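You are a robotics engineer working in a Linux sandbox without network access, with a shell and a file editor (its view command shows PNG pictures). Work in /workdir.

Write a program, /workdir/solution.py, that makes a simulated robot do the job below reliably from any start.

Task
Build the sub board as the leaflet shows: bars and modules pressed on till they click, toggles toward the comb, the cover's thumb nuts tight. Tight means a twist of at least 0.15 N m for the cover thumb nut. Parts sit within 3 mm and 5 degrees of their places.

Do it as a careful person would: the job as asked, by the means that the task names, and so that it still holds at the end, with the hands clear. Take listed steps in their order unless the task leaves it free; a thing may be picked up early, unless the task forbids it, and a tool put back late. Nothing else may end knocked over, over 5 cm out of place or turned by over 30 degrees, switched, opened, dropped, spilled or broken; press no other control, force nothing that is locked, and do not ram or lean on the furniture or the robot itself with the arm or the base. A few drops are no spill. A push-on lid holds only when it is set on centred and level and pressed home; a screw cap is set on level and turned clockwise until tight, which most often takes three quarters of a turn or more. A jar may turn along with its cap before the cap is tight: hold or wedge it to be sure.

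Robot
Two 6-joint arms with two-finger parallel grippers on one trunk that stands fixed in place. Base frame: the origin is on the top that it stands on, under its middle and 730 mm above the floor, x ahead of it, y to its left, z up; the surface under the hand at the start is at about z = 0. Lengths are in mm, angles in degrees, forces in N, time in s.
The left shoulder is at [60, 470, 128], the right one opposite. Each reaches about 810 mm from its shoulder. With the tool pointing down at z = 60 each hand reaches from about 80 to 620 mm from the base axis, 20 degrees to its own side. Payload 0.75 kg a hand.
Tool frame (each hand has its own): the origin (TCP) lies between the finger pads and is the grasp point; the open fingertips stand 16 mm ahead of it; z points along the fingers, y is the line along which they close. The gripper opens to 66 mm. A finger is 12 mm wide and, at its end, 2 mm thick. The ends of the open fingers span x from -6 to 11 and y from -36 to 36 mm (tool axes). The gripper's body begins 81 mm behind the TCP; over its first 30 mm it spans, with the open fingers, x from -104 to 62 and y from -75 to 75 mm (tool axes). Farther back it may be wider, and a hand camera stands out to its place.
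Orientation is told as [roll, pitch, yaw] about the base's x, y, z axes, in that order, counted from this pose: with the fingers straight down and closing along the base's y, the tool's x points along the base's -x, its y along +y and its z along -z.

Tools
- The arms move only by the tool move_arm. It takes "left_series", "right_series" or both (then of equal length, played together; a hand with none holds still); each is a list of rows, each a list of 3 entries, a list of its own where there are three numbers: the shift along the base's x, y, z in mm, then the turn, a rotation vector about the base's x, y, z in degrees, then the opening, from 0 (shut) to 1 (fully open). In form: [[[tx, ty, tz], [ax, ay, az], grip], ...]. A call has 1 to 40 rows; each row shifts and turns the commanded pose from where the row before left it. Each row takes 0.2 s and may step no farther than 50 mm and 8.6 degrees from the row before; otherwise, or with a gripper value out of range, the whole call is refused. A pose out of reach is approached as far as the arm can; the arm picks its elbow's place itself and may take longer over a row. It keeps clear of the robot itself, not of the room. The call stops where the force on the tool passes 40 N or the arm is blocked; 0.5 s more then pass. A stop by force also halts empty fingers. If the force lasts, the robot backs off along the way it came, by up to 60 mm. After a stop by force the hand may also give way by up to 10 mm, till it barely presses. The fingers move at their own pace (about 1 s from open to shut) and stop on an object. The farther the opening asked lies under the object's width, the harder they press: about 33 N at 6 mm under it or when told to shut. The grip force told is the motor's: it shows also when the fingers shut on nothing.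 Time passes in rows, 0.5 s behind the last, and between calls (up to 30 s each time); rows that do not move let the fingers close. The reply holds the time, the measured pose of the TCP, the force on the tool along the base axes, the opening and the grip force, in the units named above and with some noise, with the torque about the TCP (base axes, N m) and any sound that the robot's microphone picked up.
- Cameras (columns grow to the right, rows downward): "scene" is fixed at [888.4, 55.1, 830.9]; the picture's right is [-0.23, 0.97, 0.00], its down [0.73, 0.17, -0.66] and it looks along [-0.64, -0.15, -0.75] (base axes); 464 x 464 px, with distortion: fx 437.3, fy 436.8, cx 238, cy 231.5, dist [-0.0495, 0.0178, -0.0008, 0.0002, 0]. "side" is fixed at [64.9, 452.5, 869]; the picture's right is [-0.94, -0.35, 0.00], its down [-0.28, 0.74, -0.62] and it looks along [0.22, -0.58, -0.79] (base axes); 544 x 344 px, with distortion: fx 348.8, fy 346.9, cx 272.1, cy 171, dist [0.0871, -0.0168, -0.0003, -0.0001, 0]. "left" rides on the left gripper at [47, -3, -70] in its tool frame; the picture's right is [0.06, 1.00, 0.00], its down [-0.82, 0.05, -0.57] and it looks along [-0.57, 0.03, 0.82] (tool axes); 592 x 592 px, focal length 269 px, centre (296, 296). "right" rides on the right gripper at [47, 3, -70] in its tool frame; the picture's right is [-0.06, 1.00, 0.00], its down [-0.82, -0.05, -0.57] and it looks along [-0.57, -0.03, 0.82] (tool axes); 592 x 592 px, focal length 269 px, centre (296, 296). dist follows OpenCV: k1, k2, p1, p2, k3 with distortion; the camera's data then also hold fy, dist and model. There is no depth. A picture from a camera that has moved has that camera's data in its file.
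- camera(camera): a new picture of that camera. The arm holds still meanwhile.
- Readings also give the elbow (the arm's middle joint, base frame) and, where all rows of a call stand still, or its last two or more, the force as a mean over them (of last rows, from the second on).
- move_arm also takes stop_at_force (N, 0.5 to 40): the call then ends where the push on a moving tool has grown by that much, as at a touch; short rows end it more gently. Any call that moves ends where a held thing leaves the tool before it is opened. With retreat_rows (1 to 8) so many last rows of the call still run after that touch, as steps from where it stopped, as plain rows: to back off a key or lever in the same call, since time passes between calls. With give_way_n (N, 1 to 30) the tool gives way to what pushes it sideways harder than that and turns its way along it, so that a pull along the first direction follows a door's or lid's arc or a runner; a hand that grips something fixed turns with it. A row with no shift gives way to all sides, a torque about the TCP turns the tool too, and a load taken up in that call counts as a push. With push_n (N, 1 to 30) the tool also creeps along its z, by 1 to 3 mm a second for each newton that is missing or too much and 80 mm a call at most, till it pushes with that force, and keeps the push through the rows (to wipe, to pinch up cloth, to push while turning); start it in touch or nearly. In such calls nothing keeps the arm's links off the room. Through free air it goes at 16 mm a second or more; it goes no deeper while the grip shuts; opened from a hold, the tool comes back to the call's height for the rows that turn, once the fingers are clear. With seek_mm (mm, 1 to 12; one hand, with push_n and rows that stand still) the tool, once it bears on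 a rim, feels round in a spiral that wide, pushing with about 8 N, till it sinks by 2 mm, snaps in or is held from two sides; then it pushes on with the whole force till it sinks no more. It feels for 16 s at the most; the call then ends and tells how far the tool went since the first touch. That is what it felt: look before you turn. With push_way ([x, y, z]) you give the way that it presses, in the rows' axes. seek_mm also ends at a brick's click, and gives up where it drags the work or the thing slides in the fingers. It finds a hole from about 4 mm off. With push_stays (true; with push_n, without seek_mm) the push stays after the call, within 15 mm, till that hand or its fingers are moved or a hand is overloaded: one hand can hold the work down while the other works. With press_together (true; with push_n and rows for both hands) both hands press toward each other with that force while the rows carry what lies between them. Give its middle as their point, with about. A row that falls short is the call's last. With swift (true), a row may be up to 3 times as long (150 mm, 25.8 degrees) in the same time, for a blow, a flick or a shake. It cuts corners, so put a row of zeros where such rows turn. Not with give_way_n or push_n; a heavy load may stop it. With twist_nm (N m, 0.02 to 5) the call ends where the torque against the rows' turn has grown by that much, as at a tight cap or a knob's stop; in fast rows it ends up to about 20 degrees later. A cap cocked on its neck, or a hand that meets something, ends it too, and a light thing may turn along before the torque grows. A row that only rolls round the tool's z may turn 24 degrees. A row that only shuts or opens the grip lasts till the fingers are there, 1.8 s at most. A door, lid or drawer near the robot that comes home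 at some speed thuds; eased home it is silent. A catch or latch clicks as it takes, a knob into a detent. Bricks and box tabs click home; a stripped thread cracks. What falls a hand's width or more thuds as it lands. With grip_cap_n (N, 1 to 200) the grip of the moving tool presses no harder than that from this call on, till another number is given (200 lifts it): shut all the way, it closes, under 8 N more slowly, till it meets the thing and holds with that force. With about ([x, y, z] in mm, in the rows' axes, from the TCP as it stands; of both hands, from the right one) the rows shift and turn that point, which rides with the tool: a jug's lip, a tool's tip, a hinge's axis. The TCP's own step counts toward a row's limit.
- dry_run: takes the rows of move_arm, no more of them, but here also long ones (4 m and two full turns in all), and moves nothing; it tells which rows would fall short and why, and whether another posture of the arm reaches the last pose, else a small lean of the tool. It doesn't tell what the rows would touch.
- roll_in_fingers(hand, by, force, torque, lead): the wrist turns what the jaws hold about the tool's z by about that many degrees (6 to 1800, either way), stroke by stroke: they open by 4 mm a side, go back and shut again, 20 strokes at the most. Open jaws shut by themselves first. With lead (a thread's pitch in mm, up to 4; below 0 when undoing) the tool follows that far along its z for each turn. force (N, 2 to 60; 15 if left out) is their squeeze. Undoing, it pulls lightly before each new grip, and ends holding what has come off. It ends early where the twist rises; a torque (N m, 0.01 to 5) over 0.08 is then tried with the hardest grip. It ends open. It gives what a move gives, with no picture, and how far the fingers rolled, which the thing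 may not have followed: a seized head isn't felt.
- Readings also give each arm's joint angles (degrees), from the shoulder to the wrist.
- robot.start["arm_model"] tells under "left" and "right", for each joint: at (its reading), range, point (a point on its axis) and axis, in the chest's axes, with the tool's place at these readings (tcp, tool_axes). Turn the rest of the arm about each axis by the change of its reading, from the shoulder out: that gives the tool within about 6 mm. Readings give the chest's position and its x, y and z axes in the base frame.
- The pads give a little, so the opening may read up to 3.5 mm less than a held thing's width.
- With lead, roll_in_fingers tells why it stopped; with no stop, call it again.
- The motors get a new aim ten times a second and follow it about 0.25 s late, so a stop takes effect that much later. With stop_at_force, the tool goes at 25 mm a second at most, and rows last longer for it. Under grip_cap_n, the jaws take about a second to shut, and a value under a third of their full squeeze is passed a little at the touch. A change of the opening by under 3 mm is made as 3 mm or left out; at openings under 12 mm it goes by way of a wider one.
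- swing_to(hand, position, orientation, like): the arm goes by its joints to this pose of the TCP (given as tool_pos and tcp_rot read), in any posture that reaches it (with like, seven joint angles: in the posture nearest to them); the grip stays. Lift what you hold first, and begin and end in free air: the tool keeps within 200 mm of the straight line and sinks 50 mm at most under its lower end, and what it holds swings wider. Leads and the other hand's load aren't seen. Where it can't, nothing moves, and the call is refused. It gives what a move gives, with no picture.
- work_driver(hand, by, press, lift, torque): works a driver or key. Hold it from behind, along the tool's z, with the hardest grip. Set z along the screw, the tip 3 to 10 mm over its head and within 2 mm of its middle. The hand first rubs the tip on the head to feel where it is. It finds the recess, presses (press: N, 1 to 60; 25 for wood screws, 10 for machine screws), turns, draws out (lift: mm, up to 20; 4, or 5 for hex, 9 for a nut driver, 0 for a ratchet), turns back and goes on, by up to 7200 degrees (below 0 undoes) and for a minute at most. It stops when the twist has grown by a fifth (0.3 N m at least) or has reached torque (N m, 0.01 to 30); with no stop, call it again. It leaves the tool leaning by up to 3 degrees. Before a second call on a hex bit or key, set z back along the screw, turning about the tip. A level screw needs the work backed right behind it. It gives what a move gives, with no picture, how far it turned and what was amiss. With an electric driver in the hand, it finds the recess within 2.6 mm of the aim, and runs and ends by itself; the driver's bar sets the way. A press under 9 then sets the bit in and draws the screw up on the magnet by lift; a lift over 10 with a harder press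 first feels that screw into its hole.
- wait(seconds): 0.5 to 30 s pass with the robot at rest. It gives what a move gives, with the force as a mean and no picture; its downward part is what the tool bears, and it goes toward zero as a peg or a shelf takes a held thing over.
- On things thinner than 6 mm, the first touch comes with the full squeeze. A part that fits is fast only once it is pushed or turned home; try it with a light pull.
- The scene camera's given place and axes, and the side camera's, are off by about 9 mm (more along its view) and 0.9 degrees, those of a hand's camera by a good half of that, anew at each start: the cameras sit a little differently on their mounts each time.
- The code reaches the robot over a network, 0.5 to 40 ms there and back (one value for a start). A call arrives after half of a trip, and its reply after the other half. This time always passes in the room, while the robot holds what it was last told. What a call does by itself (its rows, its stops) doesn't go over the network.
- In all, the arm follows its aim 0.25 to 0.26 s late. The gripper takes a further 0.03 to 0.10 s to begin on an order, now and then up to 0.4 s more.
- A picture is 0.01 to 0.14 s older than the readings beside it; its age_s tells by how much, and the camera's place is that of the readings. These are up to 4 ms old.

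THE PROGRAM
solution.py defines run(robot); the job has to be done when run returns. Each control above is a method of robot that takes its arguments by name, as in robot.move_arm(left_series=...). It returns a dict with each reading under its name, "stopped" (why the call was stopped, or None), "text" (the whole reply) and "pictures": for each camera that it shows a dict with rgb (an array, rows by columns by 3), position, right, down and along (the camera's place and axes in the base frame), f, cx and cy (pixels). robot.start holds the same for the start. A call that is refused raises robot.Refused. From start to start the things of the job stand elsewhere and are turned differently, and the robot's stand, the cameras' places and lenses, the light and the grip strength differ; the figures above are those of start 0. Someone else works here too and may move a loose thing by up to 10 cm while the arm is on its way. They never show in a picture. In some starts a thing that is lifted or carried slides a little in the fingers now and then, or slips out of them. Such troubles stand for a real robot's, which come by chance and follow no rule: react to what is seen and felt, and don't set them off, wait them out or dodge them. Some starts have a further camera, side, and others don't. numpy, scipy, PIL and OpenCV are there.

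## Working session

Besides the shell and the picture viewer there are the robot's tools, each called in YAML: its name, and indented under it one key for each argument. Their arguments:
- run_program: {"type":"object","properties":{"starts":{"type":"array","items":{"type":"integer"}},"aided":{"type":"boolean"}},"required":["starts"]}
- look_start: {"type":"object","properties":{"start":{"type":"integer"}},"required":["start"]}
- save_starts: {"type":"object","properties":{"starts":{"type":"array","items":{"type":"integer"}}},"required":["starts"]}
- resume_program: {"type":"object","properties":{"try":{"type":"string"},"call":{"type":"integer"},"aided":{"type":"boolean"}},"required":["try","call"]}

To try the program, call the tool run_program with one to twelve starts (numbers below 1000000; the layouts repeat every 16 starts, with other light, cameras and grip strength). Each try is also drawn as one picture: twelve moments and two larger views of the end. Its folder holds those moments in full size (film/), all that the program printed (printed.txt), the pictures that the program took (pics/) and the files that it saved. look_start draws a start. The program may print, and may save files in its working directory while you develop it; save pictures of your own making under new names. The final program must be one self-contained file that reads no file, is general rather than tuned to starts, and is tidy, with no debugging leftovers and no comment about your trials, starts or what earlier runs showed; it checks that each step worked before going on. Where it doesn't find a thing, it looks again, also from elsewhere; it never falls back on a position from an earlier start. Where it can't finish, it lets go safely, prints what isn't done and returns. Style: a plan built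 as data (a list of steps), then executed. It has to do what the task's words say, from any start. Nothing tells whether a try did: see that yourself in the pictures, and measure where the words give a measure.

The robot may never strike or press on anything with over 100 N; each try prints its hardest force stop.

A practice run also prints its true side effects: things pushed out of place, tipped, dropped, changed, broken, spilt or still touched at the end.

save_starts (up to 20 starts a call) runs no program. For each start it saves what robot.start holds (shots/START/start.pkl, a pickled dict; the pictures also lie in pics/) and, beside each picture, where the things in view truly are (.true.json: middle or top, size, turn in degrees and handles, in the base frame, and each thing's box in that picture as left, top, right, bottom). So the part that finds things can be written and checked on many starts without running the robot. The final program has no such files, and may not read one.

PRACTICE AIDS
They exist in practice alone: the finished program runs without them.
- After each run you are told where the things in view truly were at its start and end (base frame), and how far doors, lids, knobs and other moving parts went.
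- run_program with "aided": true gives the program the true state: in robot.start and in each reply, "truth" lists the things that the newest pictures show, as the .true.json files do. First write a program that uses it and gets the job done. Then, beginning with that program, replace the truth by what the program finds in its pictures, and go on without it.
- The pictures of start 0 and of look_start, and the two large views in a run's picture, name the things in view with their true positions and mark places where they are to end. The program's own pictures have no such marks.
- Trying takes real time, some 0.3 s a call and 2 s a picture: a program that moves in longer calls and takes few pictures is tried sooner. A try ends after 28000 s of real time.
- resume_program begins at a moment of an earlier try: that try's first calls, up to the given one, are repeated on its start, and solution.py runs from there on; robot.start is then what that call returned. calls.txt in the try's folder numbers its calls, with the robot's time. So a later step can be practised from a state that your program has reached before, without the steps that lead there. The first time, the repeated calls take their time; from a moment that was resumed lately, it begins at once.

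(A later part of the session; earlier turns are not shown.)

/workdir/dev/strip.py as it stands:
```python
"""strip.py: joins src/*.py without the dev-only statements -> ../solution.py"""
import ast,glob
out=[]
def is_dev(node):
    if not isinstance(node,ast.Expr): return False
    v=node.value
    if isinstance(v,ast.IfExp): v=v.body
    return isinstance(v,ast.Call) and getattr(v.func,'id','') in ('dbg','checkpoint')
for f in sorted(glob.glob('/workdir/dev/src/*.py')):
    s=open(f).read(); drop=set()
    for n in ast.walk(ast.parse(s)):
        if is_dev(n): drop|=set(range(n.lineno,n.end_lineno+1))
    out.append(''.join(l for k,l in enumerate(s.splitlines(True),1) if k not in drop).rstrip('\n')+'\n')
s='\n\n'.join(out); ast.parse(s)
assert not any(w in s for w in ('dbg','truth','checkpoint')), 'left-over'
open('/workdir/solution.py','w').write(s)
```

```bash
cd /workdir/dev; ls; cat build.sh; wc -l src/*; cat z19.py
```

```text
all5.sh
an3.py
an5.py
ba.py
base.py
build.sh
cal_010_start106.pkl
cal_010_start107.pkl
cams0.pkl
cams1.pkl
cams2.pkl
cams3.pkl
cams4.pkl
cams5.pkl
cams6.pkl
debug.py
e1.py
e2.py
e3.py
e4.py
e5.py
edit.py
ev.py
ev2.sh
fing0.py
fing1.py
found0.pkl
found1.pkl
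found10.pkl
found11.pkl
found12.pkl
found13.pkl
found14.pkl
found15.pkl
found2.pkl
found3.pkl
found4.pkl
found5.pkl
found6.pkl
found7.pkl
found8.pkl
found9.pkl
found_22
found_old
g1.py
h1.py
h2.py
h3.py
hooks.py
k1.py
k2.py
k3.py
k4.py
k5.py
kin0.py
lg.sh
lib.py
lint.py
m1.py
m2.py
m3.py
m4.py
m5.py
m6.py
m7.py
m8.py
m9.py
mkres.py
mon.sh
mont.py
o1.txt
o2.txt
o3.txt
old_geometry.py
old_vision.py
res.py
scene0.pkl
sm.py
src
src_old15
src_old20
src_old21
src_old22
src_old24
src_old25
src_old26
strip.py
t1.py
t10.py
t11.py
t12.py
t13.py
t14.py
t2.py
t3.py
t4.py
t5.py
t6.py
t7.py
t8.py
t9.py
tints.npy
u1.py
u10.py
u2.py
u3.py
u4.py
u5.py
u6.py
u7.py
u8.py
u9.py
v1.py
w1.py
w2.py
w3.py
x1.py
x2.py
x3.py
x4.py
x5.py
x6.py
x7.py
x8.py
x9.py
y1.py
y2.py
y3.py
y4.py
y5.py
y6.py
z1.py
z10.py
z11.py
z12.py
z13.py
z14.py
z15.py
z16.py
z17.py
z18.py
z19.py
z2.py
z3.py
z4.py
z5.py
z6.py
z7.py
z8.py
z9.py
zoom.py
#!/bin/bash
# build.sh [experiment.py]: dev build with recorder; build.sh final: the plain program
cd /workdir/dev
join() { first=1; for f in "$@"; do [ $first = 1 ] || printf '\n\n'; first=0; cat $f; done; }
if [ "$1" = final ]; then python3 strip.py
else (join src/*.py; echo; echo "main = globals().get('run')"; cat debug.py; [ -f hooks.py ] && cat hooks.py; [ -n "$1" ] && cat "$@") > ../solution.py; fi
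cd ..; python3 -c "import solution" && wc -l solution.py
   259 src/10_geometry.py
   187 src/20_shapes.py
   280 src/30_vision.py
   296 src/35_search.py
   364 src/40_arm.py
   282 src/50_plan.py
   228 src/60_bench.py
   282 src/65_hands.py
   177 src/70_job.py
  2355 total
from lib import *
ims=[]
for d,lo,hi in (('025_start2015',975,1060),('026_start3007',860,1000)):
    V,R=snaps(d); P=np.array([202.8,-530.3,12.4]); table=Body('table',TABLE,pose()); stand=Body('stand',STAND,pose()); leaf=LEAFLET.moved(LEAFLET.frame)
    ids=[i for i in V if lo<i<hi and V.rows[i][0] is None and V.rows[i][2]=='right' and V.rows[i][5]['cover thumb nut 0'] is None]
    ids=[i for i in ids if V[i].inside(V[i].project(P)[0],10) and V[i].project(P)[1]<330]
    print(d,[(i,int(V[i].project(P)[1])) for i in ids])
    ims+=[closeup(V[i],P,40,220,[],scene=[CASE,BOARD]) for i in ids[:6]]
sheet(ims,6)
```

View /workdir/v/a.png

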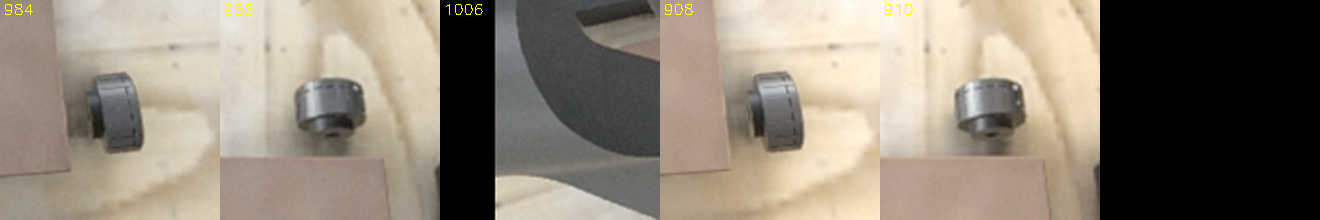

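```bash
cd /workdir/dev; ./build.sh final; python3 lint.py; sed -n 1,450p ../solution.py
```

```text
2345 solution.py
long []
import contextlib
import functools
import itertools
from collections import namedtuple

import cv2
import numpy as np
from scipy.spatial import ConvexHull
from scipy.spatial.transform import Rotation

# ----------------------------------------------------------------------------------------------
# Poses: 4 x 4 matrices, in mm and degrees
# ----------------------------------------------------------------------------------------------
X, Y, Z = np.eye(3)
RAD = np.pi / 180


def unit(v):
    v = np.asarray(v, float)
    return v / np.maximum(np.linalg.norm(v, axis=-1, keepdims=True), 1e-12)


def turn(rotvec):
    return Rotation.from_rotvec(np.asarray(rotvec, float), degrees=True).as_matrix()


def rotvec(matrix):
    return Rotation.from_matrix(matrix).as_rotvec(degrees=True)


def pose(place=(0, 0, 0), axes=np.eye(3)):
    result = np.zeros(np.broadcast_shapes(np.shape(place)[:-1], np.shape(axes)[:-2]) + (4, 4))
    result[..., :3, :3], result[..., :3, 3], result[..., 3, 3] = axes, place, 1
    return result


def inverse(frame):
    return pose(-frame[:3, :3].T @ frame[:3, 3], frame[:3, :3].T)


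def carry(frame, points):
    return np.asarray(points, float) @ frame[:3, :3].T + frame[:3, 3]


def carry_all(frames, points):
    columns = np.c_[points, np.ones(len(points))].T.astype(np.float32)
    carried = frames[:, :3].reshape(-1, 4).astype(np.float32) @ columns
    return carried.reshape(len(frames), 3, len(points)).swapaxes(1, 2)


def shifted(frame, shift):
    return pose(frame[..., :3, 3] + shift, frame[..., :3, :3])


def nudged(frame, step):
    """The frame shifted by step[:3] and turned about its own origin by step[3:]."""
    return pose(frame[:3, 3] + step[:3], turn(step[3:]) @ frame[:3, :3])


def offset(frame, start):
    """The step that nudges start to frame."""
    return np.r_[frame[:3, 3] - start[:3, 3], rotvec(frame[:3, :3] @ start[:3, :3].T)]


def angle(a, b):
    return np.degrees(np.arccos(np.clip(np.sum(unit(a) * unit(b), axis=-1), -1, 1)))


def swing(start, end):
    """The smallest turn that takes one direction to another."""
    axis = np.cross(start, end)
    if np.linalg.norm(axis) < 1e-9:
        axis = np.cross(start, X if abs(unit(start)[0]) < 0.9 else Y)
    return turn(unit(axis) * angle(start, end))


def line(start, end, count=12):
    """Frames on the straight way from start to end."""
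    steps = np.linspace(0, 1, count)[:, None] * offset(end, start)
    return pose(start[:3, 3] + steps[:, :3], turn(steps[:, 3:]) @ start[:3, :3])


def wrapped(degrees):
    return (degrees + 180) % 360 - 180


# ----------------------------------------------------------------------------------------------
# Shapes made of boxes and upright rods
# ----------------------------------------------------------------------------------------------
COLOURS = {
    'wood': (161, 140, 112), 'board': (83, 66, 54), 'strip': (110, 91, 67), 'white': (231, 226, 219),
    'case': (186, 180, 170), 'grey': (96, 95, 95), 'black': (56, 54, 54), 'dark': (22, 21, 21),
    'steel': (128, 126, 125), 'brass': (111, 86, 43), 'copper': (125, 67, 38), 'red': (194, 65, 58),
    'yellow': (209, 170, 50), 'blue': (60, 88, 147), 'orange': (243, 126, 59), 'green': (62, 122, 71),
    'gloss': (57, 55, 53), 'paper': (192, 180, 164)}
MATERIALS = list(COLOURS)
PALETTE = np.array(list(COLOURS.values()), float)
PAINT = 0.04
Solid = namedtuple('Solid', 'low high material round sharp')


def box(x, y, z, material, sharp=True):
    """A box from three ranges; a single number stands for a width about zero."""
    spans = np.array([sorted(s) if np.ndim(s) else (-s / 2, s / 2) for s in (x, y, z)], float)
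    return Solid(spans[:, 0], spans[:, 1], material, False, sharp)


def rod(x, y, diameter, z, material, sharp=True):
    return box(around(x, diameter), around(y, diameter), z, material, sharp)._replace(round=True)


def around(middle, width):
    return middle - width / 2, middle + width / 2


def paint(z):
    return z, z + PAINT


def lattice(solid, spacing):
    """Points all over the faces of a solid's box."""
    ticks = [np.linspace(a, b, int(np.ceil((b - a) / spacing)) + 1) for a, b in zip(solid.low, solid.high)]
    points = np.array(list(itertools.product(*ticks)))
    return points[(np.isclose(points, solid.low) | np.isclose(points, solid.high)).any(1)]


class Shape:
    """Solids, and the sample points along their edges and along thin dark lines."""

    def __init__(self, solids, spacing, lines=()):
        self.solids = solids
        self.low = np.array([s.low for s in solids])
        self.high = np.array([s.high for s in solids])
        self.round = np.array([s.round for s in solids])
        self.material = np.array([MATERIALS.index(s.material) for s in solids])
        self.bounds = np.array([self.low.min(0), self.high.max(0)])
        self.middle = self.bounds.mean(0)
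        self.radius = np.linalg.norm(self.bounds[1] - self.middle)
        self.spacing = spacing
        runs = [run for i, s in enumerate(solids) if s.sharp for run in self._runs(i, s)]
        runs += [self._run(-1 - i, np.array(a, float), np.array(b, float)) for i, (a, b) in enumerate(lines)]
        runs = np.vstack(runs + [np.zeros((0, 7))])
        runs = runs[np.unique(np.round(runs[:, :6] * 4), axis=0, return_index=True)[1]]
        runs = runs[self.distance(runs[:, :3]) > -0.1]
        self.points, self.tangents, self.owner = runs[:, :3], runs[:, 3:6], runs[:, 6].astype(int)

    def _run(self, owner, start, end):
        count = int(round(np.linalg.norm(end - start) / self.spacing))
        along = (np.arange(count)[:, None] + 0.5) / max(count, 1)
        return np.c_[start + along * (end - start), np.tile(np.r_[unit(end - start), owner], (count, 1))]

    def _runs(self, owner, solid):
        low, high = solid.low, solid.high
        levels = [high[2]] if high[2] - low[2] < 0.3 else [low[2], high[2]]
        if solid.round:
            radius, middle = (high[0] - low[0]) / 2, (low + high) / 2
            count = max(10, int(2 * np.pi * radius / self.spacing))
            a = np.arange(count) * 2 * np.pi / count
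            for z in levels:
                yield np.c_[middle[0] + radius * np.cos(a), middle[1] + radius * np.sin(a), 0 * a + z,
                            -np.sin(a), np.cos(a), 0 * a, 0 * a + owner]
            return
        for z in levels:
            for y in (low[1], high[1]):
                yield self._run(owner, np.array([low[0], y, z]), np.array([high[0], y, z]))
            for x in (low[0], high[0]):
                yield self._run(owner, np.array([x, low[1], z]), np.array([x, high[1], z]))
        for x, y in itertools.product((low[0], high[0]), (low[1], high[1])):
            yield self._run(owner, np.array([x, y, low[2]]), np.array([x, y, high[2]]))

    def edges(self, eye):
        """Points, tangents and owners of all edges, with the rods' outlines as seen from eye."""
        runs = [np.c_[self.points, self.tangents, self.owner]]
        for i in np.flatnonzero(self.round & (self.high[:, 2] - self.low[:, 2] > 2)):
            middle, radius = (self.low[i, :2] + self.high[i, :2]) / 2, (self.high[i, 0] - self.low[i, 0]) / 2
            away = eye[:2] - middle
            if self.solids[i].sharp and np.hypot(*away) > 1.05 * radius:
                for a in np.arctan2(away[1], away[0]) + np.array([1, -1]) * np.arccos(radius / np.hypot(*away)):
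                    foot = middle + radius * np.array([np.cos(a), np.sin(a)])
                    runs.append(self._run(i, np.r_[foot, self.low[i, 2]], np.r_[foot, self.high[i, 2]]))
        runs = np.vstack(runs)
        return runs[:, :3], runs[:, 3:6], runs[:, 6].astype(int)

    def distance(self, points):
        """Signed distance of points from the nearest solid."""
        half = (self.high - self.low) / 2
        rel = np.abs(points[:, None] - (self.low + half))
        gap = rel - half
        if self.round.any():
            gap[:, self.round, 0] = np.hypot(rel[:, self.round, 0], rel[:, self.round, 1]) - half[self.round, 0]
            gap[:, self.round, 1] = -1e3
        outside = np.sqrt((np.maximum(gap, 0) ** 2).sum(2))
        return (outside + np.minimum(gap.max(2), 0)).min(1)

    def cast(self, eye, rays):
        """For each ray from eye: how far it runs, and the solid and the normal that it meets."""
        slope = (1 / np.where(np.abs(rays) < 1e-9, 1e-9, rays)).astype(np.float32)
        near, far = [], []
        for k in range(3):
            a = slope[:, k, None] * (self.low[:, k] - eye[k]).astype(np.float32)
            b = slope[:, k, None] * (self.high[:, k] - eye[k]).astype(np.float32)
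            near.append(np.minimum(a, b))
            far.append(np.maximum(a, b))
        if self.round.any():
            rel = eye[:2] - (self.low + self.high)[self.round, :2] / 2
            flat = np.maximum((rays[:, :2] ** 2).sum(1), 1e-12)[:, None]
            mid = -(rays[:, :2] @ rel.T) / flat
            square = mid ** 2 - ((rel ** 2).sum(1) - ((self.high - self.low)[self.round, 0] / 2) ** 2) / flat
            half = np.where(square > 0, np.sqrt(np.abs(square)), -1.0)
            for k in range(2):
                near[k][:, self.round], far[k][:, self.round] = mid - half, mid + half
        enter = np.maximum(np.maximum(near[0], near[1]), near[2])
        enter[(enter > np.minimum(np.minimum(far[0], far[1]), far[2])) | (enter <= 0)] = np.inf
        rows, solid = np.arange(len(rays)), enter.argmin(1)
        depth = enter[rows, solid]
        axis = np.argmax([n[rows, solid] for n in near], axis=0)
        normal = -np.eye(3)[axis] * np.sign(rays)
        side = self.round[solid] & (axis < 2) & np.isfinite(depth)
        if side.any():
            spot = eye + rays[side] * depth[side, None] - (self.low + self.high)[solid[side]] / 2
            normal[side] = unit(spot * [1, 1, 0])
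        return depth, solid, normal


class Body:
    def __init__(self, name, shape, frame=None):
        self.name, self.shape, self.frame = name, shape, frame

    def middle(self):
        return carry(self.frame, self.shape.middle)

    def corners(self):
        return carry(self.frame, list(itertools.product(*self.shape.bounds.T)))

    def moved(self, frame):
        return Body(self.name, self.shape, frame)


Hits = namedtuple('Hits', 'depth body material normal')


def cast(bodies, eye, rays):
    """What each ray meets first among the bodies."""
    count = len(rays)
    hits = Hits(np.full(count, np.inf), np.full(count, -1), np.full(count, -1), np.zeros((count, 3)))
    for index, body in enumerate(bodies):
        start, way = carry(inverse(body.frame), eye), rays @ body.frame[:3, :3]
        with np.errstate(divide='ignore', invalid='ignore'):
            a, b = (body.shape.bounds[0] - start) / way, (body.shape.bounds[1] - start) / way
        enter, leave = np.minimum(a, b).max(1), np.maximum(a, b).min(1)
        rows = np.flatnonzero((enter <= leave) & (leave > 0) & (enter < hits.depth))
        if len(rows):
            depth, solid, normal = body.shape.cast(start, way[rows])
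            first = depth < hits.depth[rows]
            rows = rows[first]
            hits.depth[rows], hits.body[rows] = depth[first], index
            hits.material[rows] = body.shape.material[solid[first]]
            hits.normal[rows] = normal[first] @ body.frame[:3, :3].T
    return hits


# ----------------------------------------------------------------------------------------------
# The kit. Its frame has the table at z = 0, x away from the robot and y to the left.
# ----------------------------------------------------------------------------------------------
BOARD_X, BOARD_Y, BOARD_TOP = (186, 509.5), (-513, 330.3), 15
CASE_X, CASE_Y = 288, -93
FLOOR, WALL_TOP, RAIL_TOP, POST_TOP, STUD_TOP = 18.9, 46.7, 26.2, 86.2, 97.5
SLOT = 18
MODULE_FOOT = 21
STUDS = [(CASE_X - 66, CASE_Y + 100), (CASE_X + 66, CASE_Y - 100)]
MODULE_NESTS = [(408, 197, 2), (408, 112, 2), (263, 152, 1), (263, 87, 1), (263, 277, 1), (408, 272, 1),
                (263, 215, 1), (448, 37, 1)]


def outward(middle, side, start, width):
    return middle + side * start, middle + side * (start + width)


def case_solids():
    x, y = CASE_X, CASE_Y
    near, far = outward(x, -1, 87.2, 2.8), outward(x, 1, 87.2, 2.8)
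    solids = [box(around(x, 180), around(y, 234.7), (BOARD_TOP, FLOOR), 'case'),
              box(near, around(y, 234.7), (BOARD_TOP, WALL_TOP), 'case'),
              box(far, around(y, 234.7), (BOARD_TOP, 26.2), 'case'),
              box(around(x, 35), around(y, 181), (FLOOR, RAIL_TOP), 'steel')]
    for side, colour in ((1, 'green'), (-1, 'blue')):
        solids += [box(far, outward(y, side, 15, 25), (BOARD_TOP, WALL_TOP), 'case'),
                   box(far, outward(y, side, 70, 47.35), (BOARD_TOP, WALL_TOP), 'case'),
                   box(around(x, 180), outward(y, side, 114.55, 2.8), (BOARD_TOP, WALL_TOP), 'case'),
                   box(around(x, 39.4), outward(y, side, 90.5, 8), (FLOOR, 40.1), 'grey'),
                   box(around(x + 60, 9), around(y + side * 43, 50), paint(FLOOR), colour),
                   box(around(x, 60), outward(y, side, 117.8, 8.5), (BOARD_TOP, 26.4), 'strip')]
        solids += [box(outward(x, side, 90.3, 8.5), around(y + 93 * k, 30), (BOARD_TOP, 26.4), 'strip')
                   for k in (-1, 0, 1)]
        for end in (1, -1):
            solids.append(box(around(x + 60, 19), outward(y + side * 43, end, 35.65, 1.9), (FLOOR, 23.5), 'case'))
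            solids += [box(outward(x + 60, k, 7.6, 1.9), outward(y + side * 43, end, 20.1, 16), (FLOOR, 23.5),
                           'case') for k in (1, -1)]
    for stud in STUDS:
        solids += [rod(*stud, 12, (FLOOR, POST_TOP), 'white'), rod(*stud, 4.6, (POST_TOP, STUD_TOP), 'steel')]
    return solids


def board_solids():
    solids = [box(BOARD_X, BOARD_Y, (0, BOARD_TOP), 'board'),
              box((408, 444), around(-113, 7), (BOARD_TOP, 26.2), 'strip', sharp=False)]
    for side in (1, -1):
        solids += [box(around(x, 60), outward(y, side, 9 * poles + 0.2, 4.2), (BOARD_TOP, 22.4), 'strip')
                   for x, y, poles in MODULE_NESTS]
        solids += [box(outward(223, side, 6.4, 3.6), around(-363 + 70 * k, 28), (BOARD_TOP, 20.6), 'strip')
                   for k in (-1, 0, 1)]
        solids.append(box(around(436, 16), around(-113 + side * 36, 7), (BOARD_TOP, 26.2), 'strip'))
    return solids


RAIL_LINES = [[(CASE_X + x, CASE_Y + k * SLOT, RAIL_TOP) for x in (-16.5, 16.5)] for k in range(-4, 5)]
CASE = Body('case', Shape(case_solids(), 3, RAIL_LINES), pose())
BOARD = Body('board', Shape(board_solids(), 4), pose())
LEAFLET = Body('leaflet', Shape([box((0, 3), (-310, 120), (0, 330), 'paper')], 8),
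               pose((526.6, 0, 0), turn(27.5 * Y)))
TABLE = Shape([box((-200, 900), (-900, 900), (-20, 0), 'wood', sharp=False)], 50)
STAND = Shape([rod(0, 0, size, (0, top), 'grey', sharp=False) for size, top in ((104, 60), (50, 900))]
              + [rod(60, y, size, (0, top), 'dark', sharp=False)
                 for y in (470, -470) for size, top in ((220, 22), (140, 190))], 50)

# ----------------------------------------------------------------------------------------------
# The parts. Each has its origin under its middle and stands as it does in the finished board.
# rests: which of its directions may point down, and the cost of setting it down so (None: never).
# pinches: where and along what the fingers may close on it, and whether it can be seated so.
# twins: the turns that leave it alike. doubles: the moves after which its edges look much the same.
# ----------------------------------------------------------------------------------------------
Kind = namedtuple('Kind', 'shape rests pinches twins doubles', defaults=[()])
Pinch = namedtuple('Pinch', 'point axis width cost seats', defaults=[False])
ONE_WAY, TWO_WAYS, ANY_WAY = ([pose(axes=turn(a * Z)) for a in range(0, 360, step)] for step in (360, 180, 30))


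def module(poles, colour=None, holes=()):
    width, shoulder = SLOT * poles - 0.5, 49.3 if colour else 39.3
    solids = [box(82, width, (5.3, shoulder), 'case'), box(44.8, width, (shoulder, 71.3), 'case')]
    solids += [box(outward(0, side, 17.7, 23.3), width, (0, shoulder), 'case') for side in (1, -1)]
    if colour:
        solids += [box(40.6, width - 2.5, paint(71.3), colour),
                   box((-15.6, -8.1), width - 5.7, (71.3, 79), colour),
                   box((-8, 0.8), width - 6.2, paint(71.3 + PAINT), 'black')]
        solids += [rod(x, SLOT * (k - (poles - 1) / 2), 6.3, paint(shoulder), 'grey')
                   for x in (-27, 27) for k in range(poles)]
        solids += [box((-37, -32), around(y, 8.8), paint(shoulder), 'black') for y in holes]
    pinches = [Pinch((0, -1.0 * (poles == 1), 62), X, 45, 0, True), Pinch((0, 0, 58), Y, width, 3)]
    pinches += [Pinch((0, side * (width / 2 - 6), 64), X, 45, 8) for side in (1, -1)]
    pinches += [Pinch((x, 0, 26), Y, width, 4) for x in (-26, 26)]
    pinches += [Pinch((x, side * (width / 2 - 6), shoulder / 2), Z, shoulder, 6) for x in (-30, 30) for side in (1, -1)]
    rests = [(-Z, 0), (Y, 0), (-Y, 0), (X, None), (-X, None)]
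    return Kind(Shape(solids, 2.5), rests, pinches, *((ONE_WAY, TWO_WAYS[1:]) if colour else (TWO_WAYS,)))


def bar(colour):
    solids = [box(13.3, 69, (0, 19.6), colour), box(6.7, 63.4, (19.6, 25.4), 'brass')]
    solids += [rod(0, 9.04 * k, 5.1, paint(26.3), 'steel') for k in range(-3, 4)]
    pinches = [Pinch((0, 0, 13), X, 14, 0, True)] + [Pinch((0, y, 14), X, 14, 6) for y in (-22, 22)]
    pinches += [Pinch((x, y, 13), Z, 26, abs(y) / 6 + abs(x) - 2) for x in (-2, 2, -4.5, 4.5) for y in (0, -20, 20)]
    return Kind(Shape(solids, 2), [(-Z, 0), (X, 0), (Y, 3), (Z, None)], pinches, TWO_WAYS, [pose(9 * Y), pose(-9 * Y)])


def entry():
    solids = [box(outward(0, side, 2.2, 3.15), 35.3, (0.1, 22.4), 'grey') for side in (1, -1)]
    solids.append(box(4.4, 29, (3.2, 22.4), 'grey'))
    pinches = [Pinch((0, 0, 15), X, 11, 0, True), Pinch((0, 0, 11.5), X, 11, 1)]
    pinches += [Pinch((x, 0, 11.5), Y, 36, 1) for x in (-2.8, 2.8)]
    rings = [[(x, radius * np.cos(a), 11.8 + radius * np.sin(a)) for a in np.linspace(0, 2 * np.pi, count)]
             for x in (-5.6, 5.6) for radius, count in ((8.65, 37), (4.7, 21))]
    lines = [pair for ring in rings for pair in zip(ring, ring[1:])]
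    return Kind(Shape(solids, 1.5, lines), [(-Z, 0), (X, 0), (Z, None), (Y, None)], pinches, TWO_WAYS)


def comb():
    solids = [box(5.9, 103.7, (9.5, 22.6), 'grey'), box((-21.8, -2.95), 19.8, (9.5, 22.6), 'grey')]
    solids += [box(3, around(SLOT * (k - 2.5), 6.7), (0, 9.5), 'copper') for k in range(6)]
    rests = [(unit((-0.43, 0, -0.9)), 0), (X, 0), (Z, 0), (unit((-0.9, 0, -0.43)), None)]
    pinches = [Pinch((-12, 0, 18.5), Y, 20, 0, True), Pinch((-15, 0, 18.5), Y, 20, 1, True)]
    pinches += [Pinch((0, y, 17), X, 6, 4) for y in (-24, 24)] + [Pinch((-15, 0, 16), Z, 13, 4)]
    return Kind(Shape(solids, 2), rests, pinches, ONE_WAY)


def cover():
    top, solids = (39.5, 42.4), []
    for side in (1, -1):
        solids += [box(outward(0, side, 87, 3), 235, (0, top[1]), 'white'),
                   box(180, outward(0, side, 114.5, 3), (0, top[1]), 'white'),
                   box(outward(0, side, 23.2, 66.8), 235, top, 'white'),
                   box(180, outward(0, side, 91.3, 26.2), top, 'white'),
                   box(around(side * 46, 10), 99, (top[1], 54.6), 'steel'),
                   rod(side * 66, -side * 100, 6.8, paint(top[1]), 'dark')]
    return Kind(Shape(solids, 4), [(-Z, 0)], [Pinch((x, 0, 49.5), X, 10, 0, True) for x in (-46, 46)], TWO_WAYS)


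def nut():
    solids = [rod(0, 0, 24.9, (4, 16), 'gloss'), rod(0, 0, 15.9, (PAINT, 4), 'gloss'), rod(0, 0, 5.5, paint(0), 'dark')]
    pinches = [Pinch((0, 0, 10.5), X, 25, 0, True), Pinch((0, 0, 8.5), X, 25, 0.5)]
    rests = [(-Z, 0), (Y, 2), (Z, None), (unit((0, 0.66, -0.75)), None)]
    return Kind(Shape(solids, 1.5), rests, pinches, ANY_WAY)


class Part(Body):
    """A part of the job. frame is None while its place is unknown; seat is the leg that has put it in.

    certainty is how much the looks so far speak against its lying the other way up."""

    def __init__(self, name, kind, nest=None):
        super().__init__(name, kind.shape)
        self.kind, self.seat, self.last_seen, self.certainty = kind, None, None, 0.0
        self.nest = None if nest is None else pose(nest)

    def lose(self, near):
        self.frame, self.last_seen, self.certainty = None, near, 0.0


# ----------------------------------------------------------------------------------------------
# The gripper, in its tool frame. A finger's y counts from its inner face.
# ----------------------------------------------------------------------------------------------
FULL_OPENING = 66.0
TIP, PAD_X, PAD_DEPTH = 16.0, 2.5, 5.0
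FINGER_CORNERS = np.array([(-1.58, -0.16, 15.36), (8.19, 0.29, 16.64), (-26.99, 6.97, -53.9), (16.41, 20.33, -25.94),
                           (1.46, 2.0, -2.68), (-17.8, 7.39, -55.95), (18.53, 6.26, -39.66)])
FINGER_LINES = [(0, 2, 0.03, 0.95, 24, 1.0), (0, 1, 0.2, 0.8, 4, 1.0), (1, 3, 0.04, 0.85, 20, 1.0),
                (4, 5, 0.05, 0.9, 12, 0.4), (1, 6, 0.1, 0.9, 8, 0.15)]
FINGER_HULL = np.vstack([FINGER_CORNERS[:4], FINGER_CORNERS[:2] + 2.5 * Y,
                         [(19, 28, -41), (-29, 8, -62), (-22, 12, -75), (-22, 30, -75), (-7, 32, -60),
                          (27, 6, -58), (23, 32, -60)]])
HAND_BOXES = [box(48, 150, (-105, -78), 'black'), box((-104, -30), 50, (-135, -81), 'black'),
              box((24, 62), 36, (-100, -66), 'black'), box(60, 76, (-190, -105), 'black')]


def both_fingers(points, opening):
    return np.vstack([points * (1, side, 1) + (0, side * opening / 2, 0) for side in (1, -1)])


def finger_skin():
    """Points on the edges of a finger: close ones near its tip, and wider ones further up."""
    corners = FINGER_HULL
    pairs = [(0, 1), (0, 2), (1, 11), (4, 9), (5, 3), (3, 6), (4, 3), (6, 12), (9, 12), (2, 11)]
    points = np.vstack([np.linspace(corners[a], corners[b], int(np.linalg.norm(corners[a] - corners[b]) / 2.5) + 1)
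                        for a, b in pairs])
    return points[points[:, 2] > -8], points[points[:, 2] <= -8][::3]


FINGER_END, FINGER_SHANK = finger_skin()
HAND_SKIN = np.vstack([lattice(solid, 18) for solid in HAND_BOXES])
FINGER_SKIN = np.vstack([FINGER_END[::3], FINGER_SHANK])
```

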